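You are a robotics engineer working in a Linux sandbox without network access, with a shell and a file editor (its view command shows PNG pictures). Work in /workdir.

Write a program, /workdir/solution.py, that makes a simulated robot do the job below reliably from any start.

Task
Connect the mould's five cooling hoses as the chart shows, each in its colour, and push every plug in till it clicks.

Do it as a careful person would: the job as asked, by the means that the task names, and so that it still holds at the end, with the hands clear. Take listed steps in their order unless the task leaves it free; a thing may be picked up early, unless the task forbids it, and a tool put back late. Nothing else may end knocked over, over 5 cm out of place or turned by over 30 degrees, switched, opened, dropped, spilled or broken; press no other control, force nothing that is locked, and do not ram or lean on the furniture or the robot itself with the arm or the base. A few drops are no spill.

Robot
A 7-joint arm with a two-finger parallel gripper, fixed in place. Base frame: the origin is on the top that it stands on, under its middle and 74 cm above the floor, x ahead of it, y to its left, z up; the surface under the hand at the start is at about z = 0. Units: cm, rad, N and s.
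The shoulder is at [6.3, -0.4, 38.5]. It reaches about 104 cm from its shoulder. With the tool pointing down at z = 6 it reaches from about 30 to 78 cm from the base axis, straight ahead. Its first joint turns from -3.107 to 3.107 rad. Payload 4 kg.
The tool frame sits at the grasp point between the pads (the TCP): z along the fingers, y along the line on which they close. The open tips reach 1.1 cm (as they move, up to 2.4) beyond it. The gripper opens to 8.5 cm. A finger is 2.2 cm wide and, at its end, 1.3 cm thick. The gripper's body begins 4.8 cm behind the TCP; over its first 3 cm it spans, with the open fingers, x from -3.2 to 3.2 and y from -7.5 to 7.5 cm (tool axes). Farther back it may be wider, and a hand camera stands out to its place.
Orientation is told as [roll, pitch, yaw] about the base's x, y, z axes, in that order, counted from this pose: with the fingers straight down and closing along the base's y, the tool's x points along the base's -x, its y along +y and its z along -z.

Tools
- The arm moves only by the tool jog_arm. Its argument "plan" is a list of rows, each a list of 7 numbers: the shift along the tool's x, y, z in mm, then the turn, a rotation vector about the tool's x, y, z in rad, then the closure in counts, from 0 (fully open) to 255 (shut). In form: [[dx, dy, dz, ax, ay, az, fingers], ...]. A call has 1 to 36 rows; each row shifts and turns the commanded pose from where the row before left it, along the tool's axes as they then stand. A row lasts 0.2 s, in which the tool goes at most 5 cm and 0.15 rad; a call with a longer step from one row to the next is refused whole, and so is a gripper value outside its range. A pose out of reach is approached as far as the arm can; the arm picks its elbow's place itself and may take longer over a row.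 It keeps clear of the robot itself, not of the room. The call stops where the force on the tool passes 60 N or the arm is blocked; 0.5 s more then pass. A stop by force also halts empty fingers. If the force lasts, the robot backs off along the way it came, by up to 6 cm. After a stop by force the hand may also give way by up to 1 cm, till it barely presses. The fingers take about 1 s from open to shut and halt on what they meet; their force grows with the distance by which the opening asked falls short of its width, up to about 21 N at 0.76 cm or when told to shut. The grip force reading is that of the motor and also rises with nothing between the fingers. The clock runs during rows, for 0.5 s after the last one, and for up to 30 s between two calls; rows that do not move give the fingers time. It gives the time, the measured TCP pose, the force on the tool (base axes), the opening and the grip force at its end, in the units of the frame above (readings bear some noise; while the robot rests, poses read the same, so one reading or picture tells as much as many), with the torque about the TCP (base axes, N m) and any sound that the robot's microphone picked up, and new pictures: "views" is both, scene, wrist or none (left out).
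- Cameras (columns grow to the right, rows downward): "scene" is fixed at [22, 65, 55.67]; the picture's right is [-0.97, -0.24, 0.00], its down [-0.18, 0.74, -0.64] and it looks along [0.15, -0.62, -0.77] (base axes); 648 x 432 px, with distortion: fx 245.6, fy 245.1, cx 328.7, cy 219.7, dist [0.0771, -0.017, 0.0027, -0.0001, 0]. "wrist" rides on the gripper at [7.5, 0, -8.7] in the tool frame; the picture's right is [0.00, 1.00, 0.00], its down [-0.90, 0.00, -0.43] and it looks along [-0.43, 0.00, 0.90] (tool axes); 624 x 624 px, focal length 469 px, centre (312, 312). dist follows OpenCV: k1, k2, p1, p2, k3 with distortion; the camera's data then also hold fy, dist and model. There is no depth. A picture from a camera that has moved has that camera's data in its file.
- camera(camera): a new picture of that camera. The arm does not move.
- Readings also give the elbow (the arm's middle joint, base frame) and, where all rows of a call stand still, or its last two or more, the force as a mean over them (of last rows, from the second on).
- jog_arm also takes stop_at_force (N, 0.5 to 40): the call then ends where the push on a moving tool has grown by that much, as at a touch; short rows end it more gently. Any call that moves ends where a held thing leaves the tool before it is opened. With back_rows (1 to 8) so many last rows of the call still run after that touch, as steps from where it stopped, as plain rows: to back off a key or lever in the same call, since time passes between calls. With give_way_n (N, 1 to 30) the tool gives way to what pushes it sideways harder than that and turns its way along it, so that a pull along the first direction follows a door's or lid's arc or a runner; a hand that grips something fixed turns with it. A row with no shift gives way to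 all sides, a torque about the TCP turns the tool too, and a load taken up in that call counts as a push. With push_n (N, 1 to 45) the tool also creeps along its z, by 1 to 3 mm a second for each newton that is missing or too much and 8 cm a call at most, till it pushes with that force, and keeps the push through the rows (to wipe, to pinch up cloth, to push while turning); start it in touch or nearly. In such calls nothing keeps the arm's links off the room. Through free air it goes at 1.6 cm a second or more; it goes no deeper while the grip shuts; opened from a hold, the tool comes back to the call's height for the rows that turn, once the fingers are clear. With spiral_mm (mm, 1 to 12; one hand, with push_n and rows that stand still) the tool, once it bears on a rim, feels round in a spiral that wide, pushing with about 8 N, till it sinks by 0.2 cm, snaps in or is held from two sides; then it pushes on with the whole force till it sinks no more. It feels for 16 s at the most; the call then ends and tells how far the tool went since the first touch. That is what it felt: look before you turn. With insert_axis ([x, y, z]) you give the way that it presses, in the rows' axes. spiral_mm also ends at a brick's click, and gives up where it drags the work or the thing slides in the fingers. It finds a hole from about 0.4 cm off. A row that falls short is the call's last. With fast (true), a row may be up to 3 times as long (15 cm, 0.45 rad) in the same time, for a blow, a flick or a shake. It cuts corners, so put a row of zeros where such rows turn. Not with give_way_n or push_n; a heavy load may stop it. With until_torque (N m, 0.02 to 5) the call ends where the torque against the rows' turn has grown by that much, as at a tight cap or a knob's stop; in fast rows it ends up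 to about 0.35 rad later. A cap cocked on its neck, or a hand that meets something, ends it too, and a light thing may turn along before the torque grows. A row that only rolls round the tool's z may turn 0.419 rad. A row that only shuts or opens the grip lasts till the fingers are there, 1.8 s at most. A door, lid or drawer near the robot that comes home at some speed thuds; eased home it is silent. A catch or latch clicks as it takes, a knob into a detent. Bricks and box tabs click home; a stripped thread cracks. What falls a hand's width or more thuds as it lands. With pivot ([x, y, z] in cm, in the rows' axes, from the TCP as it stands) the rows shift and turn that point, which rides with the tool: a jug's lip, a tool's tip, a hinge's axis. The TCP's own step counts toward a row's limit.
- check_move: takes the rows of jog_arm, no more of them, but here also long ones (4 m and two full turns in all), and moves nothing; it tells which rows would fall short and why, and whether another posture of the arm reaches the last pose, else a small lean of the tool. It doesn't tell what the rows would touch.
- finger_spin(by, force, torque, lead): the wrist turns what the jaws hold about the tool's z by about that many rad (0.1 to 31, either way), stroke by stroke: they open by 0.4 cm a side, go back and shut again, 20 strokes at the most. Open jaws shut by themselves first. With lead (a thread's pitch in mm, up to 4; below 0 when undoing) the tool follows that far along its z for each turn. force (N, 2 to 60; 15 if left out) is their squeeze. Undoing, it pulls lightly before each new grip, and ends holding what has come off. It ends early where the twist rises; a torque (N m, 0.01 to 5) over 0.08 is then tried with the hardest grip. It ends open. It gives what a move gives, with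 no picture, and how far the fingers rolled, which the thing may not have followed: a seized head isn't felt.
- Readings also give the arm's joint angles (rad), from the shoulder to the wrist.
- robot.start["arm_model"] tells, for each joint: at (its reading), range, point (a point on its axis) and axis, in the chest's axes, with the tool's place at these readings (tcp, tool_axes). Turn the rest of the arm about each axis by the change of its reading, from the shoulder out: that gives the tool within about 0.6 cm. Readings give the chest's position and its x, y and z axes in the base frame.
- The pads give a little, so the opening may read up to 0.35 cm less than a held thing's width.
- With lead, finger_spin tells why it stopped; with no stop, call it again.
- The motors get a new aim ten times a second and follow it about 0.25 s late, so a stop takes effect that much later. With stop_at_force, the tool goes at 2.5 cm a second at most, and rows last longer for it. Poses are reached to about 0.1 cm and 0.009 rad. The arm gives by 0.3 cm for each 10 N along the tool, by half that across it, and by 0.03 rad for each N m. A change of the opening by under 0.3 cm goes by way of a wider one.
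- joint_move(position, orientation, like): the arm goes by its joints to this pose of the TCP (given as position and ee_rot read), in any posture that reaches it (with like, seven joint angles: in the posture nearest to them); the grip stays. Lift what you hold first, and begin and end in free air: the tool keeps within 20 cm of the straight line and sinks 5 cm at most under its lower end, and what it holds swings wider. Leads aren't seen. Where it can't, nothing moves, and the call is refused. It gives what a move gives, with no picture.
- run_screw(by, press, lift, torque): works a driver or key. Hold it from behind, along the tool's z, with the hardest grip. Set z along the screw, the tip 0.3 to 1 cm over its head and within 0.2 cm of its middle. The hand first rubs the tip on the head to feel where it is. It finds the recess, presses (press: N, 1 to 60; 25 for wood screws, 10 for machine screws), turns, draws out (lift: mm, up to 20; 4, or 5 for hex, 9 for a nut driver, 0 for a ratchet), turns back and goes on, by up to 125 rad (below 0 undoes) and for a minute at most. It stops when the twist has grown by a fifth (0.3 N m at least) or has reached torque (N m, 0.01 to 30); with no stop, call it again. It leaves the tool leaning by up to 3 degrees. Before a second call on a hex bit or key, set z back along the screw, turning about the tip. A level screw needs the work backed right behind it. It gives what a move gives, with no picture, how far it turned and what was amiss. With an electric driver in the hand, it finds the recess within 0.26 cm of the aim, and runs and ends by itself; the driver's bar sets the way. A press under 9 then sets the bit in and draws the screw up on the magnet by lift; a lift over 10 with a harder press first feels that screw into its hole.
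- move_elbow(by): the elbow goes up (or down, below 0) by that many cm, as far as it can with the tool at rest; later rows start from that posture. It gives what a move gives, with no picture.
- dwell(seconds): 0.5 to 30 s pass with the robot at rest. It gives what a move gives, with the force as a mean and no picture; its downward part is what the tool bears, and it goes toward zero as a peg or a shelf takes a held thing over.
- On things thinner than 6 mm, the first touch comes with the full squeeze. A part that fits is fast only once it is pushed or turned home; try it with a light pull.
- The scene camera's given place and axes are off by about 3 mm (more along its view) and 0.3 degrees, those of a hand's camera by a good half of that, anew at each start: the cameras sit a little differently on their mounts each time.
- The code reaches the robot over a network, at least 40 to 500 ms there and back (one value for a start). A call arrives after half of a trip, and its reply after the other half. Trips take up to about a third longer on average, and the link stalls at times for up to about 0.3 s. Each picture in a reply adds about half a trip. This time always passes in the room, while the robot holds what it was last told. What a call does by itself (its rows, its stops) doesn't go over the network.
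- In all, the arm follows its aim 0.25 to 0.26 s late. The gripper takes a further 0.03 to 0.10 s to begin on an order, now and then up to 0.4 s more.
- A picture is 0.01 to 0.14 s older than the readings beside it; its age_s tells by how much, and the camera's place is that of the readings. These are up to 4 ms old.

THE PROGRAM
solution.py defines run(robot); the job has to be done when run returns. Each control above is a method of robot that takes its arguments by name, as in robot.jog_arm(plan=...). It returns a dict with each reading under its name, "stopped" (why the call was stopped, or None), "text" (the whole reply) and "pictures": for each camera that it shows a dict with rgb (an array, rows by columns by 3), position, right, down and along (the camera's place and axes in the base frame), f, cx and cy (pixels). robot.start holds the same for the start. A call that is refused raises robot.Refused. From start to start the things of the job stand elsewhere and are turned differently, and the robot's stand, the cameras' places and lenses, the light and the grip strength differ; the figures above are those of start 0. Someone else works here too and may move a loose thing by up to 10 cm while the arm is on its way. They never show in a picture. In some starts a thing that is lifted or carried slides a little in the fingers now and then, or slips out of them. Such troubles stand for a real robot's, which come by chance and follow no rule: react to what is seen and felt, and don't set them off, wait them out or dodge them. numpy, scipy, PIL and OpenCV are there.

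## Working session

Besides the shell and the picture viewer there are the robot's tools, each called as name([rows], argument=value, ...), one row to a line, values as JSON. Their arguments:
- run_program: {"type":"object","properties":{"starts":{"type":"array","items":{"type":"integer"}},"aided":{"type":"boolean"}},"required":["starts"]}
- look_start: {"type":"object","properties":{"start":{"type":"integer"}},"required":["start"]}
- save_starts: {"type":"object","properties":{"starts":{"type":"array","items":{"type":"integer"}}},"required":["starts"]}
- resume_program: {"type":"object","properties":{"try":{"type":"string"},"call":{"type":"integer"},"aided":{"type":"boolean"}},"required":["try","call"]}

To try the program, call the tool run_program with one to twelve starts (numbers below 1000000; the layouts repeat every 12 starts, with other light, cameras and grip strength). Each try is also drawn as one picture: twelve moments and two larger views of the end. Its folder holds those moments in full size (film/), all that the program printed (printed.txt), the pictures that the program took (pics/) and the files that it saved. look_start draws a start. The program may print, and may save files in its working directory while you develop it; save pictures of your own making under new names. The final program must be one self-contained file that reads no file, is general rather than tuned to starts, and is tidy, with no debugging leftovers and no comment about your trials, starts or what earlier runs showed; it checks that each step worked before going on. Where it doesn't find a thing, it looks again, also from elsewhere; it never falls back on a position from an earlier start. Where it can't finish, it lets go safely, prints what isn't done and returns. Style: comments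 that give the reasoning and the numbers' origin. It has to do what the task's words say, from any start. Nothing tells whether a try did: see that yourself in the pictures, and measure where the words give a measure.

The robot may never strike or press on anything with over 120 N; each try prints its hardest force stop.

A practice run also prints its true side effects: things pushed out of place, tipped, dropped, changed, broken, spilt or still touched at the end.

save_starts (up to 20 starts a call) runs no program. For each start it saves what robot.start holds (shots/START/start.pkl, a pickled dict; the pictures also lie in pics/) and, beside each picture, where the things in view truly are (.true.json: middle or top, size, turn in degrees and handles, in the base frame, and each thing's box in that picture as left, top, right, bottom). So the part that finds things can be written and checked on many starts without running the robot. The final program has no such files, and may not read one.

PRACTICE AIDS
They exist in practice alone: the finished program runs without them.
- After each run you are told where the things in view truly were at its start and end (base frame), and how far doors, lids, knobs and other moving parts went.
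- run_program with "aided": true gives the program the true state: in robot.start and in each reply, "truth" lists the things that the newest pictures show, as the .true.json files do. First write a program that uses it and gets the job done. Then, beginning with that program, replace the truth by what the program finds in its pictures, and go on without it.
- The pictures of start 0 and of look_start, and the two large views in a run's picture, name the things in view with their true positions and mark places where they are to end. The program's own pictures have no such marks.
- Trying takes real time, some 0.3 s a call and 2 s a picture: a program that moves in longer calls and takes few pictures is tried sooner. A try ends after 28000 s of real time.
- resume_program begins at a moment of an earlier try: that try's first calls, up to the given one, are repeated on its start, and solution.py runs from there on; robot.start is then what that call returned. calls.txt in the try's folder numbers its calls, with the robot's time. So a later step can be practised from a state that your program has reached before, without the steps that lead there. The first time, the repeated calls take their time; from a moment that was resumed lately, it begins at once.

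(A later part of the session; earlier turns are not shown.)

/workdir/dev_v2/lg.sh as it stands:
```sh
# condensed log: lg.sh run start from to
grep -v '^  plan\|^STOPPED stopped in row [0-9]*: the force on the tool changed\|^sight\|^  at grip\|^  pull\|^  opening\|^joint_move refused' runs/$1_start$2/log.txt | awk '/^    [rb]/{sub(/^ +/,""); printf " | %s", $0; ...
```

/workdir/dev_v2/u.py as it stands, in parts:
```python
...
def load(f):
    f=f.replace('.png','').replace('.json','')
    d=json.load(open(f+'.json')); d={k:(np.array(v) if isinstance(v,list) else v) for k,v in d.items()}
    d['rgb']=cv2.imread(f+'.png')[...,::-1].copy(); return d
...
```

```bash
cd /workdir/dev; cat p8_job.py dbg.py ed.py fake.py lg.sh t8.py t16.py
```

```text
# ---------------------------------------------------------------- the work

class Job:
    PATIENCE = 9  # moves in a row that seat no plug

    def __init__(self, robot):
        self.arm = Arm(robot)
        self.station = Station(self.arm)
        self.chooser = Chooser(self.station)
        self.taken = None  # for a plug in the fingers: the Pose at which it was taken, and its Planner

    def work(self):
        arm, station = self.arm, self.station
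        arm.line(arm.p + 8 * UP, step=4)
        station.survey(station.find())
        most = idle = troubles = 0
        while len(station.home) < 2 * len(CHART):
            if idle >= self.PATIENCE:
                raise Stuck("the work doesn't get on")
            try:
                move = self.chooser.choose()
                (self.connect if isinstance(move, Connect) else self.shift)(move)
                troubles = 0
            except (Stuck, arm.robot.Refused) as trouble:
                print(f"Looking again: {trouble}.")
                log('TROUBLE', trouble); log_scene(self)
                self.let_go()
                troubles += 1
            idle, most = (0 if len(station.home) > most else idle + 1), max(most, len(station.home))
            station.survey(widely=troubles > 1)

    def grip(self, p, R, least, most):
        """Come in along the fingers, shut them, and check by the opening what they hold."""
        arm = self.arm
        arm.line(p - 3 * R[:, 2], R, stop_at_force=12)
        if not arm.stopped:
            arm.line(p, R, step=0.35, rest=1, stop_at_force=8)
        if not arm.stopped and norm(p - arm.p) > 0.07:
            arm.nudge(p - arm.p, stop_at_force=8)
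        log('  at grip', arm.R.T @ (arm.p - p), arm.stopped)
        if norm(p - arm.p) > 0.6:
            raise Stuck("something is in the fingers' way")
        arm.fingers(0)
        log('  opening', arm.opening)
        if not least < arm.opening < most:
            raise Stuck("the fingers didn't close on what they were to take")

    def shift(self, move):
        """Take a hose and lay it down elsewhere."""
        arm = self.arm
        log('SHIFT', move.hose.colour)
        self.chooser.misses.append(("shift", move.hold.p))
        arm.fingers(READY)
        arm.travel(way_in(self.station.planner(READY), move.hold))
        self.grip(move.hold.p, move.hold.R, 0.4, 1.9)
        way = self.chooser.way_over(move, arm.q)
        if not way:
            raise NoWay("there is no clear way for the hose")
        self.lift(way[0])
        arm.travel(way[1])
        arm.line(move.drop.p, move.drop.R, step=1.0, stop_at_force=6)
        self.release()

    def lift(self, shift):
        """A hose weighs under 1 N, so 15 N mean that it is caught."""
        self.arm.line(self.arm.p + shift, step=1.0, stop_at_force=15)
        if self.arm.stopped:
            raise Stuck(f"the lift was stopped: {self.arm.stopped}")

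    def release(self):
        """Open a little, so as to catch nothing beside the fingers, and draw them back."""
        arm = self.arm
        self.taken = None
        arm.fingers(READY + 0.5)
        arm.line(arm.p - 7 * arm.R[:, 2])

    def connect(self, move):
        """Take a plug, carry it to its socket and seat it."""
        arm, station, (_, _, hose, end, name, _, _) = self.arm, self.station, move
        log('CONNECT', hose.colour, end, name, 'price %.1f risk %.1f lean %.0f' % (move.price, move.risk, math.degrees(move.lean)))
        self.chooser.misses.append(("connect", hose.plugs[end].at(2.7)))
        held = self.take(move)
        carriage = Carriage(station, hose, end, name, held)
        start = carriage.start(arm.q)
        if not start:
            raise NoWay(f"there is no clear way to socket {name}")
        self.taken = (Pose(arm.p, arm.R, arm.q), carriage.planner)
        self.lift(start[0])
        way = arm.travel(carriage.route).index
        for posture in carriage.legs[way, 1:]:
            arm.read(arm.robot.dwell(seconds=2.0))  # the hanging hose swings to its side
            arm.follow(np.linspace(arm.q, posture, 5))
        outward, fall = -unit(arm.R[:, 2] * [1, 1, 0]), carriage.falls[way]
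        log('  side %.0f fall %.0f' % tuple(np.degrees(wrap(bearing(np.array([outward, fall])) - station.yaw))))
        self.seat(self.check_held(held), held, name)
        log_scene(self)
        station.home.add(name)
        self.chooser.misses.clear()
        plug = seated(hose.colour, name, station.sockets)
        station.hoses.remove(hose)
        station.hoses.append(guessed([hose.plugs[0], plug]) if hose.seated else drooping(plug, fall))
        self.release()
        # The hose may lie on the hand, which therefore leaves level and away from it.
        self.withdraw(10, outward + 0.2 * UP - 0.9 * (fall - outward * (fall @ outward)) / max(0.3, norm(np.cross(fall, outward))))
        log_scene(self)

    def withdraw(self, length, liked):
        way = self.station.planner(self.arm.opening).way_out(self.arm.q, length, liked)
        if way:
            self.arm.line(self.arm.p + way[0])

    def take(self, move):
        """Measure a plug from two places near it, grip it, and give its pose in the tool's frame."""
        arm, station, (p, R, q), plug = self.arm, self.station, move.hold, move.hose.plugs[move.end]
        roll, back = (grid.ravel() for grid in np.meshgrid([0.45, -0.45, 0.28, -0.28], [9.0, 14.0]))
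        rolled = spin(roll[:, None] * plug.axis)
        aside = plug.back + rolled @ (p - plug.back) - back[:, None] * (rolled @ R[:, 2])
        planner, views = station.planner(READY), []
        arm.fingers(READY)
        with contextlib.suppress(NoWay):  # one picture will do, if less well
            arm.travel(lambda start: planner.route(start, aside, rolled @ R, 0.1 * back - 3 * np.abs(roll), q))
            views.append(station.picture())
        arm.travel(way_in(planner, move.hold))
        views.append(station.picture())
        seen = fit_plug(views, plug, FINE)
        log_plug(self, 'close', seen, plug, views)
        if seen.score < 0.4 or seen.apart(plug) > 1.8:
            raise Stuck("the plug isn't where it was")
        ps, Rs, price, _ = plug_holds(station.room(move.hose, plug.at(2.7)), seen, [move.lean])
        if not len(ps) or norm(turn_between(R, Rs)).min() > 0.4:
            raise Stuck("the plug lies too tight")
        best = (price + 8 * norm(turn_between(R, Rs))).argmin()
        # The sleeve reads 1.4 to 1.55 cm; more is the hex or a plug gripped askew.
        self.grip(ps[best], Rs[best], 1.25, 1.66)
        return centred(seen.in_tool(arm.p, arm.R))

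    def check_held(self, held):
        """The held plug as it sits now: it may have slid."""
        arm = self.arm
        view = self.station.picture(fingers_hide=False)
        seen = fit_held(view, held.moved(arm.p, arm.R), arm.R)
        log_plug(self, 'held', seen, held.moved(arm.p, arm.R), [view])
        if arm.opening < 1.1 or seen.score < 0.3:
            raise Stuck("the plug has slipped out of the fingers")
        return centred(seen.in_tool(arm.p, arm.R))

    def seat(self, held, proper, name):
        """Push the held plug into its socket till it clicks, and try it; proper is the hold as planned."""
        arm, mouth = self.arm, self.station.sockets[name]
        inward = unit(arm.R[:, 2] * [1, 1, 0])
        R = stood_up(held, bearing(inward[None]))[0]

        def tip():
            return arm.p + arm.R @ held.at(PLUG_LENGTH) - mouth

        def push(length, force):
            arm.line(arm.p - length * UP, step=0.1, stop_at_force=force)
            log('  push', force, tip(), arm.heard, bool(arm.stopped))
            return "snap" in arm.heard

        arm.line(mouth + 1.5 * UP - R @ held.at(PLUG_LENGTH), R, step=1.5)
        # The picture leaves the tip's place along the fingers least sure, so feel along that line.
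        for along in (0.0, -0.22, 0.22, -0.44, 0.44, -0.7, 0.7):
            aim = along * inward + 0.4 * UP
            if tip()[2] < 0.2:
                arm.line(arm.p + (0.4 - tip()[2]) * UP, R, step=0.6)
            arm.line(arm.p + aim - tip(), R, step=0.6)
            arm.nudge((aim - tip()) * [1, 1, 0])
            clicked = push(1.5, 9)
            if clicked or tip()[2] < -0.45:
                break
        else:
            raise Stuck(f"the plug didn't find socket {name}")
        # The catch takes at 13 to 17 N.
        clicked = clicked or push(2.4, 20) or push(2.4, 32)
        if not clicked:
            # It jams if it sits askew in the fingers. The socket holds it upright while they take it anew.
            depth, held, R = min(-tip()[2], 1.0), proper, stood_up(proper, bearing(inward[None]))[0]
            arm.fingers(READY)
            arm.line(mouth - depth * UP - R @ held.at(PLUG_LENGTH), R, step=0.3, rest=1, stop_at_force=8)
            arm.fingers(0)
            log('  regrip', arm.opening)
            if arm.opening < 1.1 or not (push(2.4, 20) or push(2.4, 32)):
                raise Stuck(f"the plug didn't click in socket {name}")
        # A locked plug holds the hand back; a loose one comes out with under 2 N.
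        arm.line(arm.p + 1.5 * UP, step=0.1, stop_at_force=5)
        log('  pull', tip(), arm.heard, arm.stopped)
        if not arm.stopped or arm.opening < 1.1:
            raise Stuck(f"the plug isn't locked in socket {name}")

    def let_go(self):
        """Lay a held plug back where it was taken, open the fingers and take the hand away."""
        arm = self.arm
        if self.taken and arm.opening > 0.4:
            (p, R, q), planner = self.taken
            with contextlib.suppress(Stuck):
                if norm(arm.p - p) > 10:
                    arm.line(arm.p + 3 * UP, step=0.3, stop_at_force=8)
                    if arm.stopped:
                        raise Stuck("the plug is held fast")
                    arm.travel(lambda start: planner.route(start, p[None] + 8 * UP, R[None], near=q))
                arm.line(p + 0.3 * UP, R, step=1.0, stop_at_force=6)
        self.taken = None
        if arm.closure == 255:
            arm.fingers(READY + 0.5)
        if arm.p[2] < 28:
            self.withdraw(8, -arm.R[:, 2])


def run(robot):
    job = Job(robot)
    try:
        job.work()
    except (Stuck, robot.Refused) as trouble:
        print(f"Giving up: {trouble}.")
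        log('GIVING UP', trouble)
        job.let_go()
    for colour, *names in CHART:
        if not job.station.home.issuperset(names):
            print(f"Not done: the {colour} hose from {names[0]} to {names[1]}.")
    log('END', sorted(job.station.home), 'cpu %.0f' % time.process_time())

import pickle, time, sys
np.set_printoptions(precision=2, suppress=True, linewidth=200)
LOG = open('log.txt', 'a') if __name__ != 'offline' else sys.stdout
DEBUG = {'n': 0, 'truth': []}
def log(*a):
    print(*a, file=LOG, flush=True)
def log_reply(arm, reply):
    DEBUG['calls'] = DEBUG.get('calls', 0) + 1
    if arm.heard and 'snap' not in arm.heard: log('HEARD', arm.heard, 'at', reply['time'])
    if arm.stopped and 'force on the tool changed' not in arm.stopped: log('STOPPED', arm.stopped, 'at', reply['time'])
    DEBUG['t'] = reply['time']
def log_scene(job):
    if __name__ == 'offline': return
    DEBUG['s'] = DEBUG.get('s', 0) + 1
    cv2.imwrite('scene%02d.jpg' % DEBUG['s'], job.arm.robot.camera(camera='scene')['pictures']['scene']['rgb'][..., ::-1]); log('  scene', DEBUG['s'], 't %.0f' % DEBUG['t'])
def _true(job):
    r = job.arm.robot.camera(camera='wrist') if 'truth' in job.arm.robot.start else {}
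    T = r.get('truth', []); out = []
    C = [np.array(x['centre']) for x in T if x['name'] == 'hose plug']
    E = [np.array(e) for t in T if t['name'].endswith(' hose') for e in t['corners']]
    for c in C:
        e = min(E, key=lambda e: abs(norm(c - e) - 2.5)) if E else c
        out.append((c, unit(c - e)))
    return out
def log_plug(job, what, seen, before, views):
    T = _true(job); R = job.arm.R; s = ''
    DEBUG['k'] = DEBUG.get('k', 0) + 1
    if __name__ != 'offline': pickle.dump(dict(T=T, p=job.arm.p, R=R, before=before.__dict__, seen=seen.__dict__, eyes=[np.r_[v.given[0], v.given[1].ravel()] for v in views], ages=[v.age for v in views], error=job.station.mount.error, opening=job.arm.opening, blocks=job.station.blocks.boxes), open('%s%02d.pkl' % (what, DEBUG['k']), 'wb'))
    if T:
        c, d = min(T, key=lambda t: norm(t[0] - seen.at(2.7))); s = f'true err {R.T @ (seen.at(2.7) - c)} axis {R.T @ (seen.axis - d)}'
    log(' ', what, 'score %.2f' % seen.score, 'moved', R.T @ (seen.at(2.7) - before.at(2.7)), R.T @ (seen.axis - before.axis), s)
def log_hoses(st, views):
    DEBUG['n'] += 1
    log('survey', DEBUG['n'], len(views), 'views', 't %.0f' % DEBUG['t'], 'cpu %.0f' % time.process_time())
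    for h in st.hoses:
        log('   ', h.colour, '%.2f' % h.price + ('' if h.shown == 1 else ' shown %.2f' % h.shown), *[p.socket or f'{np.round(st.local(p.at(2.7))).astype(int)} {p.score:.2f}' for p in h.plugs], 'top %.0f' % h.line[:, 2].max())
    ims = []
    for v in views[:12]:
        im = (np.clip(v.rgb, 0, 1) * 255).astype(np.uint8).copy()
        for i, h in enumerate(st.hoses):
            col = [(0, 255, 0), (255, 255, 0), (255, 0, 255), (0, 255, 255), (255, 255, 255)][i % 5]
            cv2.polylines(im, [np.int32(v.project(h.line) * 8)], False, col, 1, cv2.LINE_AA, 3)
            for p in h.plugs: cv2.arrowedLine(im, *[tuple(map(int, x)) for x in v.project(p.at(np.array([0, 5.4])))], col, 1, cv2.LINE_AA, tipLength=.3)
        ims.append(cv2.resize(im, (480, 480), interpolation=cv2.INTER_AREA))
    while len(ims) % 4: ims.append(0 * ims[0])
    if __name__ != 'offline' and ims:
        cv2.imwrite('survey%02d.jpg' % DEBUG['n'], np.vstack([np.hstack(ims[i:i + 4]) for i in range(0, len(ims), 4)])[..., ::-1])
        pickle.dump(dict(hoses=[(h.line, [p.__dict__ for p in h.plugs], h.price, h.shown) for h in st.hoses], eyes=[np.r_[v.given[0], v.given[1].ravel()] for v in views], ages=[v.age for v in views], error=st.mount.error, sockets=st.sockets, q=st.arm.q, home=st.home, edge=st.edge, blocks=st.blocks.boxes, frame=(st.origin, st.axes, st.yaw)), open('survey%02d.pkl' % DEBUG['n'], 'wb'))
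def sub(f, a, b):
    s = open(f).read(); assert s.count(a) == 1, (f, a[:60], s.count(a)); open(f, 'w').write(s.replace(a, b))
def cut(f, a, b, new):
    """replace from the start of a up to (not including) b"""
    s = open(f).read(); assert s.count(a) == 1, (f, a[:60], s.count(a)); i = s.index(a); j = s.index(b, i + 1) if b else len(s); open(f, 'w').write(s[:i] + new + s[j:])
exec(open('/workdir/dev/off.py').read())
import traceback
class Fake:
    class Refused(Exception): pass
    def __init__(s, start, q):
        s.start = start; s.kin = Kinematics(start); s.q = np.array(q); s.op = 8.5; s.trail = []; s.n = 0
    def reply(s, **k):
        p, R = s.kin.forward(s.q)[:2]; s.n += 1
        return {'position': p, 'ee_rot': Rotation.from_matrix(R @ FINGERS_DOWN).as_euler('xyz'), 'joint angles': s.q, 'opening': s.op, 'wrist_force': [0, 0, 0], 'stopped': None, 'time': 0, **k}
    def joint_move(s, position, orientation, like):
        R = Rotation.from_euler('xyz', orientation).as_matrix() @ FINGERS_DOWN
        q = s.kin.solve(np.array([position]), R[None], np.array([like]), 10)[0][0]
        s.trail += list(np.linspace(s.q, q, 8)); s.q = q; return s.reply()
    def dwell(s, seconds): return s.reply()
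    def jog_arm(s, plan, **o):
        p, R = s.kin.forward(s.q)[:2]
        for r in plan:
            p = p + R @ np.array(r[:3]) / 10; R = R @ spin(r[3:6]); s.q = s.kin.solve(p[None], R[None], s.q[None], 6)[0][0]; s.trail.append(s.q)
        s.op = max(1.47, 8.55 * (1 - plan[-1][6] / 255)); return s.reply()
def run_dir(run, n): return '/workdir/runs/%03d_start%d' % (run, n)
def start_dict(n):
    return pickle.load(open(f'/workdir/shots/{n if os.path.exists(f"/workdir/shots/{n}") else n % 12}/start.pkl', 'rb'))
def job_at(run, n, k):
    d = pickle.load(open(run_dir(run, n) + '/survey%02d.pkl' % k, 'rb'))
    rb = Fake(start_dict(n), d['q']); job = Job(rb); st = job.station; job.arm.read(rb.reply())
    S = d['sockets']; o, ax, yaw = d['frame']; m = np.mean([S[x] for x in 'ABCD'], 0); e = S['A'] - S['C'] + S['B'] - S['D']
    st.furnish(np.r_[o[:2], yaw], np.r_[m[:2], math.atan2(e[1], e[0])]); st.sockets = S; st.mount.error = d['error']
    st.hoses = [Hose(h[0], [Plug(**p) for p in h[1]], *h[2:]) for h in d['hoses']]
    name = None
    for l in open(run_dir(run, n) + '/log.txt'):
        if l.startswith('CONNECT'): name = l.split()[3]
        if l.startswith(('  push', '  poke')) and 'snap' in l: st.home.add(name)
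        if l.startswith('survey %d ' % k): break
    st.home = d.get('home', st.home); st.edge = d.get('edge', 26.5); job.d = d
    return job
_pics = {}
def views_at(run, n, d, mount, blocks, opening=8.5, after=0):
    if (run, n) not in _pics:
        fs = sorted(glob.glob(run_dir(run, n) + '/pics/*wrist.json'), key=lambda f: int(os.path.basename(f).split('_')[0]))
        _pics[run, n] = fs, np.array([json.load(open(f))['position'] for f in fs]), np.array([json.load(open(f)).get('age_s', 0) for f in fs])
    fs, P, A = _pics[run, n]; out = []
    for k, e in enumerate(d['eyes']):
        far = norm(P - e[:3]) + (np.abs(A - d['ages'][k]) if d.get('ages') and d['ages'][k] is not None else 0)
        i = far.argmin(); v = View(loadpic(fs[i]), mount, opening); v.hide_behind(blocks); v.file = fs[i]; out.append(v)
    return out
# condensed log: lg.sh run start from to width
grep -v '^  prove\|^  pull\|^  scene\|^calib' runs/$1_start$2/log.txt | awk '/^    [rb]|^  (push|at grip|opening|side|close|held)/{sub(/^ +/,""); printf " | %s", $0; next} {printf "\n%s", $0}' | sed -e 's/ top [0-9]*//g; s/ cpu [0-9]*//; s/  */ /g; s/stopped in row \([0-9]*\)[^|]*/STOP\1 /g; s/\[ /[/g' | cut -c1-${5:-250} | sed -n "$3,$4p"
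exec(open('/workdir/dev/fake.py').read())
import sys
Station.picture = lambda s, **k: None
fit_plug = lambda v, p, st: Plug(p.colour, p.back, p.axis, .9)
Job.check_held = lambda s, h: h
Job.seat = lambda s, h, p, n: None
log_plug = lambda *a: None
_log = log; V = '-v' in sys.argv; args = [a for a in sys.argv[1:] if a != '-v']
log = lambda *a: None if str(a[0]).startswith(('  at', '  open') + (() if V else ('  prove',))) else _log(*a, '|') if V else print(*a, end=' | ')
cases = [tuple(map(int, a.split(','))) for a in args]
for run, n, k in cases:
    job = job_at(run, n, k); st = job.station; print(run, n, k, ''.join(sorted(st.home)), end=' : '); t = time.process_time()
    try:
        move = job.chooser.choose(); t1 = time.process_time() - t; (job.connect if isinstance(move, Connect) else job.shift)(move)
        print('ok %.1fs' % t1, job.arm.robot.n, 'calls')
    except Stuck as e:
        tb = traceback.extract_tb(e.__traceback__); print('FAIL', e, [(f.name, f.lineno) for f in tb][1:], '%.1fs' % (time.process_time() - t))
exec(open('/workdir/dev/fake.py').read())
import sys
# t16.py run start k u v z half : crops round a point from close/held k (negative: survey -k)
run, n = int(sys.argv[1]), int(sys.argv[2]); job = job_at(run, n, 1); st = job.station; ims = []
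at = st.world([float(x) for x in sys.argv[4:7]]); half = float(sys.argv[7])
for k in map(int, sys.argv[3].split(',')):
    f = run_dir(run, n) + '/survey%02d.pkl' % -k if k < 0 else glob.glob(run_dir(run, n) + '/[ch]*%02d.pkl' % k)[0]
    d = pickle.load(open(f, 'rb'))
    for v in views_at(run, n, d, st.mount, st.blocks.boxes):
        c = v.project(at); h = half * v.f / v.depth(at)
        if not (0 < c[0] < 624 and 0 < c[1] < 624): continue
        s = 200 / h; ims.append(cv2.warpAffine(loadpic(v.file)['rgb'], np.array([[s, 0, 200 - s * c[0]], [0, s, 200 - s * c[1]]]), (400, 400), flags=cv2.INTER_CUBIC))
save('a.jpg', ims[:12], min(4, len(ims)))
```

```bash
cd /workdir; ls runs/015_start21 | head -80; sh dev/lg.sh 015 21 1 60 260; wc -l runs/015_start21/calls.txt
```

```text
calls.txt
close01.pkl
close03.pkl
close05.pkl
close07.pkl
close09.pkl
close11.pkl
close13.pkl
close15.pkl
close17.pkl
close18.pkl
close19.pkl
close20.pkl
film
film.png
held02.pkl
held04.pkl
held06.pkl
held08.pkl
held10.pkl
held12.pkl
held14.pkl
held16.pkl
log.txt
pics
printed.txt
scene01.jpg
scene02.jpg
scene03.jpg
scene04.jpg
scene05.jpg
scene06.jpg
scene07.jpg
scene08.jpg
scene09.jpg
scene10.jpg
scene11.jpg
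scene12.jpg
scene13.jpg
scene14.jpg
scene15.jpg
scene16.jpg
scene17.jpg
scene18.jpg
scene19.jpg
scene20.jpg
scene21.jpg
scene22.jpg
scene23.jpg
scene24.jpg
scene25.jpg
solution.py
survey01.jpg
survey01.pkl
survey02.jpg
survey02.pkl
survey03.jpg
survey03.pkl
survey04.jpg
survey04.pkl
survey05.jpg
survey05.pkl
survey06.jpg
survey06.pkl
survey07.jpg
survey07.pkl
survey08.jpg
survey08.pkl
survey09.jpg
survey09.pkl
survey10.jpg
survey10.pkl
survey11.jpg
survey11.pkl
survey12.jpg
survey12.pkl
survey13.jpg
survey13.pkl
survey14.jpg
survey14.pkl

survey 1 7 views t 50 | red 0.13 [-36 15 1] 0.89 [18 19 1] 0.90 | red 0.39 shown 0.94 [11 21 1] 0.84 [-44 24 1] 0.00 | blue 0.12 [-37 8 1] 0.90 [9 17 1] 0.89 | blue 0.18 [25 26 1] 0.81 [-22 23 1] 0.86 | black 0.24 [15 5 1] 0.74 [-15 10 1] 0.79
CONNECT blue 0 B price 4.0 risk 1.2 lean 25 | close score 0.94 moved [0.01 -0. 0.07] [-0. -0.01 0.01] | at grip [-0.01 -0.01 0.07] None | opening 1.47 | side 105 fall 34 | held score 0.93 moved [0.05 0.05 0.07] [0.01 -0.01 -0.03] | push 9 [0.04 0.03 -0.82] Fal
survey 2 4 views t 139 | red 0.37 shown 0.97 [11 21 1] 0.87 [-44 23 2] 0.00 | red 0.16 [-36 15 1] 0.69 [18 19 1] 0.89 | blue 0.16 B [8 14 2] 0.84 | blue 0.17 [-22 23 1] 0.85 [25 26 1] 0.77 | black 0.28 [15 5 1] 0.74 [-15 10 1] 0.76
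CONNECT blue 1 3 price 0.9 risk 0.0 lean 45 | close score 0.91 moved [0.06 -0. 0.05] [-0. 0. 0.] | at grip [-0.06 0.06 0.06] None | opening 1.47 | side 90 fall -180 | held score 0.73 moved [-0.13 0.05 0.19] [0. -0.01 -0. ] | push 9 [-0.11 -0.12 -0.77] False | 
survey 3 4 views t 216 | red 0.13 [18 19 1] 0.90 [-36 15 1] 0.88 | red 0.36 [11 21 1] 0.83 [-44 23 3] 0.00 | blue 0.33 B 3 | blue 0.13 [24 26 1] 0.93 [-22 23 1] 0.88 | black 0.26 shown 0.94 [-15 10 1] 0.76 [15 5 1] 0.68
CONNECT red 1 D price 3.3 risk 0.4 lean 45 | close score 0.93 moved [-0.01 0.01 0.03] [-0.01 -0. 0.01] | at grip [0.05 0.05 0.13] None | opening 1.49 | side 90 fall 26 | held score 0.94 moved [0.01 0.07 0.07] [0. -0.01 -0. ] | push 9 [-0.01 -0.02 -0.8 ] False 
survey 4 4 views t 291 | red 0.17 D [10 17 1] 0.89 | red 0.36 shown 0.97 [11 21 1] 0.87 [-44 23 1] 0.00 | blue 0.23 3 B | blue 0.17 [25 26 1] 0.78 [-22 23 1] 0.87 | black 0.28 [15 5 1] 0.73 [-15 10 1] 0.78
CONNECT red 1 5 price 1.8 risk 0.7 lean 35 | close score 0.87 moved [-0.01 -0.01 0. ] [-0.01 0. 0.02] | at grip [-0.02 -0.02 0. ] None | opening 1.51 | side 90 fall -180 | held score 0.90 moved [0.07 0.08 -0.05] [0.05 0. -0.08] | push 9 [0.04 0.03 -0.05] True 
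survey 5 4 views t 374 | red 0.37 D 5 | red 0.37 [11 21 1] 0.88 [-44 24 1] 0.00 | blue 0.32 3 B | blue 0.16 [24 26 1] 0.93 [-22 23 1] 0.89 | black 0.25 shown 0.88 [-15 10 1] 0.76 [15 5 1] 0.69
survey 6 6 views t 390 | red 0.37 D 5 | red 0.14 [-44 23 1] 0.87 [11 21 1] 0.88 | blue 0.32 3 B | blue 0.18 [24 26 1] 0.93 [-22 23 1] 0.83 | black 0.26 shown 0.94 [-15 10 1] 0.70 [15 5 1] 0.69
CONNECT red 1 2 price 3.4 risk 0.2 lean 45 | close score 0.94 moved [0.02 -0.02 -0.08] [-0.01 -0. 0.01] | at grip [-0.02 0.03 0.04] None | opening 1.47 | side 90 fall 151 | held score 0.77 moved [-0.11 0.1 0.06] [-0. 0.01 0. ] | push 9 [-0.01 0.02 -0.71] False
survey 7 4 views t 471 | red 0.37 D 5 | red 0.15 2 [-31 18 1] 0.89 | blue 0.36 B 3 | blue 0.15 [24 26 1] 0.93 [-22 23 1] 0.90 | black 0.25 [15 5 1] 0.68 [-15 10 1] 0.78
CONNECT red 1 C price 2.9 risk 0.9 lean 25 | close score 0.92 moved [0. 0.01 0. ] [-0. -0. 0.01] | at grip [-0. -0.02 0.01] None | opening 1.49 | side 90 fall -10 | held score 0.80 moved [0.09 0.08 0.06] [0.02 -0. -0.05] | push 9 [0.09 0.08 -0.81] False | push
survey 8 4 views t 554 | red 0.31 5 D | red 0.25 C 2 | blue 0.29 B 3 | blue 0.18 [-22 23 1] 0.88 [25 26 1] 0.71 | black 0.25 shown 0.88 [-15 10 1] 0.76 [15 5 1] 0.73
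CONNECT blue 0 6 price 2.6 risk 0.4 lean 45 | close score 0.90 moved [0.02 0.01 -0. ] [-0.01 -0. 0.01] | at grip [0.04 0.06 0.04] None | opening 1.49 | side 120 fall 40 | held score 0.68 moved [0.01 0.01 0.14] [0. -0.01 -0. ] | push 9 [0.02 -0.05 -0.79] False 
survey 9 4 views t 638 | red 0.36 5 D | red 0.27 2 C | blue 0.35 3 B | blue 0.16 6 [19 20 1] 0.84 | black 0.27 [15 5 1] 0.60 [-15 10 1] 0.77
CONNECT blue 1 A price 1.3 risk 0.0 lean 45 | close score 0.94 moved [0.08 -0.03 -0.07] [0. -0. -0.] | at grip [0.05 0.07 0.07] None | opening 1.47 | side 90 fall 0 | held score 0.92 moved [-0.01 0.08 0. ] [0.01 -0.01 -0.01] | push 9 [-0.03 -0.06 -0.79] False 
survey 10 4 views t 714 | red 0.44 5 D | red 0.26 2 C | blue 0.35 B 3 | blue 0.23 6 A | black 0.29 [15 5 1] 0.76 [-15 10 1] 0.76
 shift black price 0.5 1.9 turn -0 rise 5 [-12.02 9.28 2.73] -> [-16.07 19.45 3.02]
SHIFT black | at grip [0.02 -0.05 0. ] None
STOPPED STOP1 | opening 0.62
TROUBLE the lift was stopped: STOP5 
survey 11 4 views t 767 | red 0.48 5 D | red 0.21 2 C | blue 0.28 B 3 | blue 0.21 A 6 | black 0.29 [15 5 1] 0.65 [-15 11 1] 0.78
CONNECT black 1 1 price 4.9 risk 2.4 lean 12 | close score 0.81 moved [0.07 0.03 0.04] [-0. -0. 0.01] | at grip [0.03 -0.03 -0.03] None | opening 1.76
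TROUBLE the fingers didn't close on what they were to take
survey 12 7 views t 841 | red 0.23 D 5 | red 0.19 2 C | blue 0.26 3 B | blue 0.22 A 6 | black 0.31 [15 5 1] 0.68 [-15 11 1] 0.75
 shift black price 0.4 1.7 turn 11 rise 5 [-14.87 11.16 2.73] -> [-19.4 18.08 3.02]
SHIFT black | at grip [-0.02 -0. -0.01] None | opening 1.48
STOPPED the held thing left the tool; the commanded pose is now the measured one at 870.6
TROUBLE the arm was stopped: the held thing left the tool; the commanded pose is now the measured one
survey 13 7 views t 913 | red 0.23 D 5 | red 0.19 C 2 | blue 0.26 B 3 | blue 0.22 6 A | black 0.30 [15 5 1] 0.65 [-15 12 1] 0.78
CONNECT black 1 1 price 7.2 risk 4.8 lean 12 | close score 0.82 moved [0.11 0.01 0.06] [-0. 0. 0.01] | at grip [-0.03 -0.01 -0.05] None | opening 1.76
TROUBLE the fingers didn't close on what they were to take
survey 14 7 views t 988 | red 0.24 5 D | red 0.19 C 2 | blue 0.23 3 B | blue 0.22 A 6 | black 0.31 [15 5 1] 0.67 [-15 12 1] 0.77
 shift black price 0.4 1.7 turn 3 rise 5 [-9.15 10.49 2.57] -> [-13.42 19.7 2.8 ]
SHIFT black | at grip [-0.01 -0.03 -0.05] None | opening 0.63
TROUBLE the lift was stopped: STOP4 
survey 15 7 views t 1057 | red 0.20 5 D | red 0.18 C 2 | blue 0.24 3 B | blue 0.20 A 6 | black 0.29 [15 5 1] 0.61 [-15 13 1] 0.76
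CONNECT black 1 1 price 10.3 risk 7.8 lean 12 | close score 0.87 moved [0.1 0.05 0.02] [-0. -0. 0.] | at grip [0.03 0.02 -0.03] None | opening 1.78
TROUBLE the fingers didn't close on what they were to take
survey 16 7 views t 1130 | red 0.23 5 D | red 0.19 C 2 | blue 0.26 3 B | blue 0.21 6 A | black 0.29 [15 5 1] 0.62 [-15 13 1] 0.78
 shift black price 0.4 1.4 turn 6 rise 5 [-4.93 9.79 2.49] -> [-9.25 18.33 2.72]
SHIFT black | at grip [-0. 0.01 0.06] None | opening 0.67
STOPPED the force on the tool passed its limit at 77 N (the readings are from after the stop); the commanded pose is now the measured one at 1163.3
TROUBLE the arm was stopped: the force on the tool passed its limit at 77 N (the readings are from after the stop); the commanded pose is now the measured one
survey 17 7 views t 1210 | red 0.20 5 D | red 0.19 2 C | blue 0.25 3 B | blue 0.20 A 6 | black 0.31 shown 0.88 [-12 19 1] 0.70 [15 5 1] 0.62
CONNECT black 0 1 price 2.3 risk 0.1 lean 45 | close score 0.89 moved [0.17 0.02 -0.23] [-0.02 -0.01 0.02] | at grip [-0.1 -0.05 0.01] None | opening 1.47
HEARD thud at 1254.7
STOPPED the held thing left the tool; the commanded pose is now the measured one at 1254.7
TROUBLE the arm was stopped: the held thing left the tool; the commanded pose is now the measured one
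survey 18 7 views t 1292 | red 0.26 5 D | red 0.18 2 C | blue 0.30 3 B | blue 0.23 A 6 | black 0.32 [-15 11 1] 0.69 [15 5 1] 0.77
 shift black price 0.5 3.6 turn 3 rise 5 [-12.02 10.12 2.73] -> [-16.12 20.33 3.02]
SHIFT black | at grip [-0.05 0.02 -0.05] None | opening 0.65
TROUBLE the lift was stopped: STOP4 
survey 19 7 views t 1364 | red 0.22 5 D | red 0.19 2 C | blue 0.26 3 B | blue 0.21 A 6 | black 0.35 [15 5 1] 0.62 [-15 8 1] 0.59
GIVING UP the work doesn't get on
END ['2', '3', '5', '6', 'A', 'B', 'C', 'D']
729 runs/015_start21/calls.txt
```

look_start(start=9)

```text
time: 0.0
position: [35.27, -38.08, 35.2]
ee_rot: [0.0, 0.0, 0.0]
wrist_force: [-1.1, -0.3, 0.5]
ft_torque: [-0.03, -0.01, -0.01]
opening: 8.51
grip_force: 0.1
joint angles: [-0.874, 0.449, 0.066, 1.454, -0.031, 1.239, -2.196]
elbow: [17.29, -14.37, 76.31]
chest position: [0.0, 0.01, 38.48]
chest axes: [[1.0, 0.0, 0.0], [0.0, 1.0, 0.0], [0.0, 0.0, 1.0]]
pictures: runs/016_start9/pics/000_scene.png, runs/016_start9/pics/000_wrist.png
```

View /workdir/runs/016_start9/pics/000_scene.png

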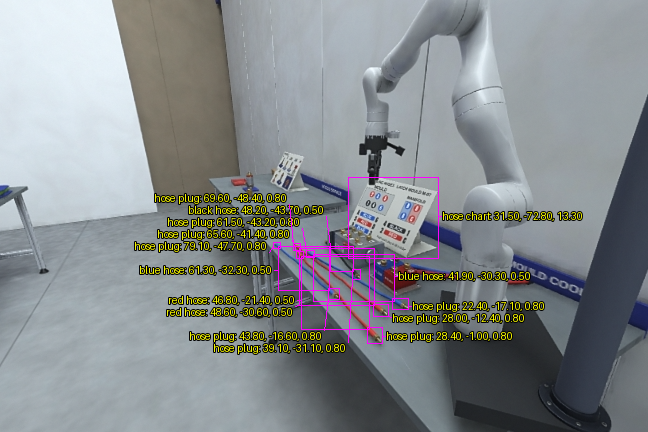

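```bash
cd /workdir; export OMP_NUM_THREADS=1; python dev/t16.py 15 21 -1,-10,-12 12 6 1 7; ls shots/9 shots/9/pics; python - <<'E'
import json
d=json.load(open('/workdir/shots/9/pics/000_scene.true.json'))
for t in (d if isinstance(d,list) else d.get('things',d)): print(json.dumps(t)[:400])
E
```

```text
shots/9:
pics
start.pkl

shots/9/pics:
000_scene.json
000_scene.png
000_scene.true.json
000_wrist.json
000_wrist.png
000_wrist.true.json
{"name": "blue hose", "centre": [61.3, -32.3, 0.5], "corners": [[77.2, -46.1, 0.8], [45.7, -18.3, 0.8], [45.7, -18.3, 0.8], [77.2, -46.1, 0.8]], "top_z": 0.8, "box": [278, 246, 329, 290]}
{"name": "hose plug", "centre": [79.1, -47.7, 0.8], "size": [1.5, 1.8, 5.4], "yaw": 134.0, "tilt": 90, "foot_top_z": [0.0, 1.5], "box": [273, 242, 280, 248]}
{"name": "hose plug", "centre": [43.8, -16.6, 0.8], "size": [1.5, 1.8, 5.4], "yaw": 151.0, "tilt": 90, "foot_top_z": [0.0, 1.5], "box": [328, 288, 339, 299]}
{"name": "red hose", "centre": [46.8, -21.4, 0.5], "corners": [[30.1, -2.8, 0.8], [30.1, -2.8, 0.8], [63.9, -39.6, 0.8], [63.9, -39.6, 0.8]], "top_z": 0.8, "box": [301, 256, 369, 329]}
{"name": "hose plug", "centre": [65.6, -41.4, 0.8], "size": [1.5, 1.8, 5.4], "yaw": 118.0, "tilt": 90, "foot_top_z": [0.0, 1.5], "box": [296, 251, 303, 258]}
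{"name": "hose plug", "centre": [28.4, -1.0, 0.8], "size": [1.5, 1.8, 5.4], "yaw": 136.0, "tilt": 90, "foot_top_z": [0.0, 1.5], "box": [367, 327, 382, 343]}
{"name": "blue hose", "centre": [41.9, -30.3, 0.5], "corners": [[59.5, -41.8, 0.8], [24.5, -18.5, 0.8], [24.5, -18.5, 0.8], [59.5, -41.8, 0.8]], "top_z": 0.8, "box": [313, 254, 394, 301]}
{"name": "hose plug", "centre": [61.5, -43.2, 0.8], "size": [1.5, 1.8, 5.4], "yaw": 142.0, "tilt": 90, "foot_top_z": [0.0, 1.5], "box": [306, 250, 314, 257]}
{"name": "hose plug", "centre": [22.4, -17.1, 0.8], "size": [1.5, 1.8, 5.4], "yaw": 159.0, "tilt": 90, "foot_top_z": [0.0, 1.5], "box": [392, 298, 408, 309]}
{"name": "black hose", "centre": [48.2, -43.7, 0.5], "corners": [[40.6, -33.1, 0.8], [40.6, -33.1, 0.8], [56.2, -54.2, 0.8], [56.2, -54.2, 0.8]], "top_z": 0.8, "box": [330, 246, 353, 271]}
{"name": "hose plug", "centre": [39.1, -31.1, 0.8], "size": [1.5, 1.8, 5.4], "yaw": -59.0, "tilt": 90, "foot_top_z": [0.0, 1.5], "box": [352, 269, 360, 279]}
{"name": "red hose", "centre": [48.6, -30.6, 0.5], "corners": [[67.7, -46.8, 0.8], [29.9, -14.0, 0.8], [29.9, -14.0, 0.8], [67.7, -46.8, 0.8]], "top_z": 0.8, "box": [299, 248, 374, 305]}
{"name": "hose plug", "centre": [69.6, -48.4, 0.8], "size": [1.5, 1.8, 5.4], "yaw": 125.0, "tilt": 90, "foot_top_z": [0.0, 1.5], "box": [293, 243, 300, 250]}
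{"name": "hose plug", "centre": [28.0, -12.4, 0.8], "size": [1.5, 1.8, 5.4], "yaw": 142.0, "tilt": 90, "foot_top_z": [0.0, 1.5], "box": [373, 304, 388, 316]}
{"name": "hose chart", "centre": [31.5, -72.8, 13.3], "size": [42.0, 19.3, 26.5], "yaw": 138.0, "tilt": 0, "foot_top_z": [0.0, 26.5], "box": [348, 177, 438, 258]}
```

View /workdir/v/a.jpg

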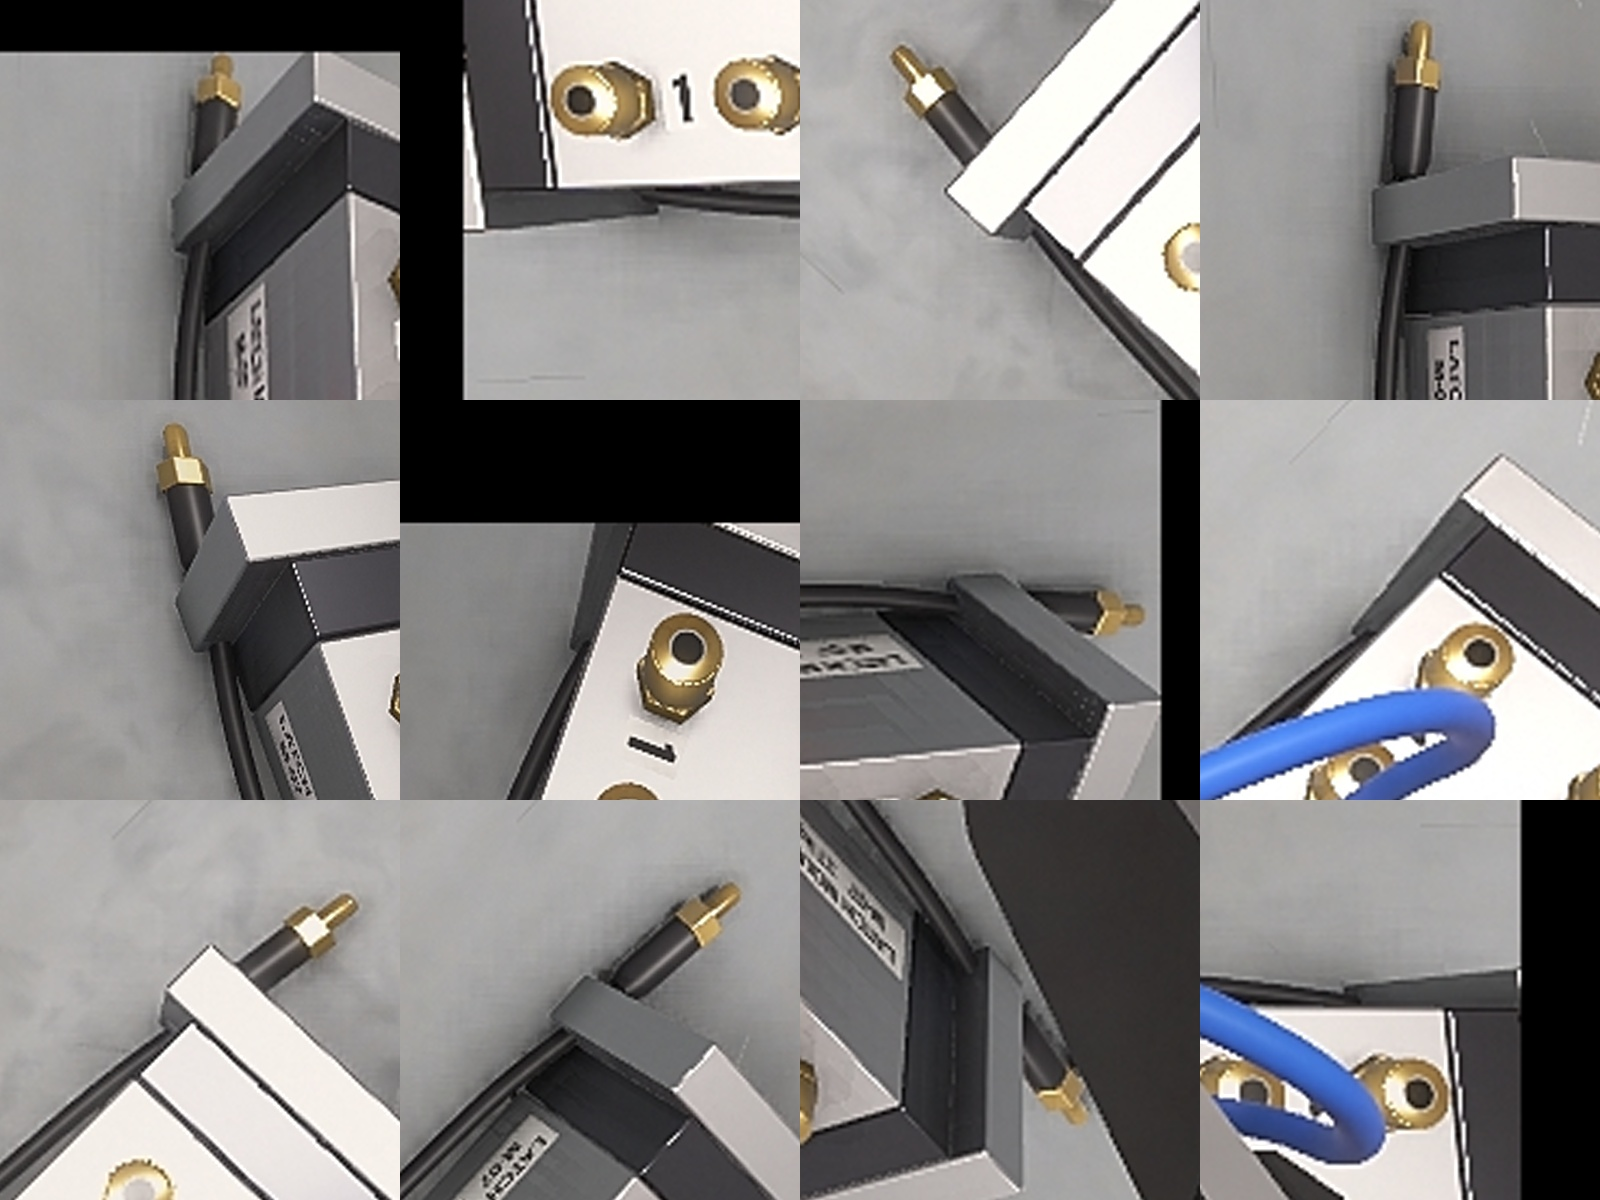

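```bash
cd /workdir; awk '{print}' runs/015_start21/calls.txt | sed -n 1,30p | cut -c1-140; grep -n ' 7[01][0-9]\.' runs/015_start21/calls.txt | cut -c1-140 | tail -20; cat dev/off.py; cat dev/mk.sh
```

```text
1 1.0 s jog_arm
2 4.9 s joint_move
3 5.8 s joint_move
4 6.0 s camera
5 8.1 s joint_move
6 9.6 s joint_move
7 9.7 s camera
8 12.2 s joint_move
9 13.8 s joint_move
10 13.9 s camera
11 16.9 s joint_move
12 18.9 s joint_move
13 19.1 s camera
14 21.8 s joint_move
15 21.9 s camera
16 24.7 s joint_move
17 24.8 s camera
18 27.0 s joint_move
19 29.4 s joint_move
20 32.2 s joint_move
21 33.5 s joint_move
22 33.6 s camera
23 39.0 s joint_move
24 42.3 s joint_move
25 45.1 s joint_move
26 48.0 s joint_move
27 50.3 s joint_move
28 50.4 s camera
29 63.3 s jog_arm
30 65.4 s joint_move
365:365 701.9 s joint_move
366:366 703.0 s joint_move
367:367 703.1 s camera
368:368 705.5 s joint_move
369:369 708.0 s joint_move
370:370 708.1 s camera
371:371 710.5 s joint_move
372:372 712.7 s joint_move
373:373 713.6 s joint_move
374:374 713.8 s camera
import glob, os, json, types
__name__ = 'offline'
for f in ['p1_geom.py', 'dbg.py'] + sorted(glob.glob('/workdir/dev/p[2-9]*.py')):
    exec(compile(open(os.path.join('/workdir/dev', f)).read(), f, 'exec'))
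def loadpic(f):
    f = f.replace('.png', '').replace('.json', '')
    d = json.load(open(f + '.json')); d = {k: (np.array(v) if isinstance(v, list) else v) for k, v in d.items()}
    d['rgb'] = cv2.imread(f + '.png')[..., ::-1].copy(); return d
def start_of(n):
    s = pickle.load(open(f'/workdir/shots/{n}/start.pkl', 'rb')); a = Arm(types.SimpleNamespace(start=s))
    return a, Mount(a, s['pictures']['wrist'])
def survey_dir(n): return glob.glob(f'/workdir/runs/00[89]_start{n}')[0]
def survey_pics(n): return [loadpic(f) for f in sorted(glob.glob(survey_dir(n) + '/pics/*wrist.png'))[1:]]
def save(name, ims, cols):
    ims = list(ims)
    while len(ims) % cols: ims.append(np.zeros_like(ims[0]))
    cv2.imwrite('/workdir/v/' + name, np.vstack([np.hstack(ims[i:i + cols]) for i in range(0, len(ims), cols)])[..., ::-1])
STA = pickle.load(open('/workdir/dev/station.pkl', 'rb'))
def blocks_of(n):
    mo = STA[n][1]; Rm = spin(UP * mo[2]); o = np.r_[mo[:2], 0]; r = Room(); r.boxes = r.boxes[:1]
    r.add(o + Rm @ [0.7, 0, 4.15], (11.7, 5.8, 4.15), mo[2]); r.add(o + Rm @ [-25, 0, 2.9], (5.6, 5, 2.9), mo[2]); return r.boxes
def true_plugs(T):
    out = []
    for t in T:
        if t['name'].endswith(' hose'):
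            for e in np.unique(np.array(t['corners']), axis=0):
                c = [np.array(x['centre']) for x in T if x['name'] == 'hose plug']
                c = sorted(c, key=lambda x: abs(norm(x - e) - 2.5))
                if c and abs(norm(c[0] - e) - 2.5) < 0.2: out.append(Plug(t['name'].split()[0], c[0] - 2.7 * unit(c[0] - e), c[0] - e))
    return out
def draw(v, hoses, size=480):
    im = (np.clip(v.rgb, 0, 1) * 255).astype(np.uint8).copy()
    for i, h in enumerate(hoses):
        col = [(0, 255, 0), (255, 255, 0), (255, 0, 255), (0, 255, 255), (255, 255, 255)][i % 5]
        cv2.polylines(im, [np.int32(v.project(h.line) * 8)], False, col, 1, cv2.LINE_AA, 3)
        for p in h.plugs: cv2.arrowedLine(im, *[tuple(map(int, x)) for x in v.project(p.at(np.array([0, 5.4])))], col, 1, cv2.LINE_AA, tipLength=.3)
    return cv2.resize(im, (size, size), interpolation=cv2.INTER_AREA)
def check(hoses, TT, tol=.5):
    T = []
    for tt in TT:
        for q in true_plugs(tt):
            if all(q.apart(x) > .3 for x in T): T.append(q)
    pl = [p for h in hoses for p in h.plugs]
    for q in T:
        p = min(pl, key=lambda p: p.apart(q))
        if p.apart(q) > tol: print('  OFF', q.colour, q.at(2.7), p.colour, '%.2f' % p.score, p.at(2.7) - q.at(2.7), '%.0f deg' % np.degrees(np.arccos(min(1, p.axis @ q.axis))))
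    C = [(t['name'][:-5], np.array(t['centre'])) for tt in TT for t in tt if t['name'].endswith(' hose')]
    print('  ', [(h.colour, round(float(h.price), 2), [round(float(p.score), 2) for p in h.plugs], round(float(min(norm(resample(h.line, .2) - c).min() for k, c in C if k == h.colour)), 2)) for h in hoses])
cd /workdir/dev; cat p1_geom.py dbg.py p[2-9]*.py > ../solution.py; python3 -m py_compile ../solution.py
```

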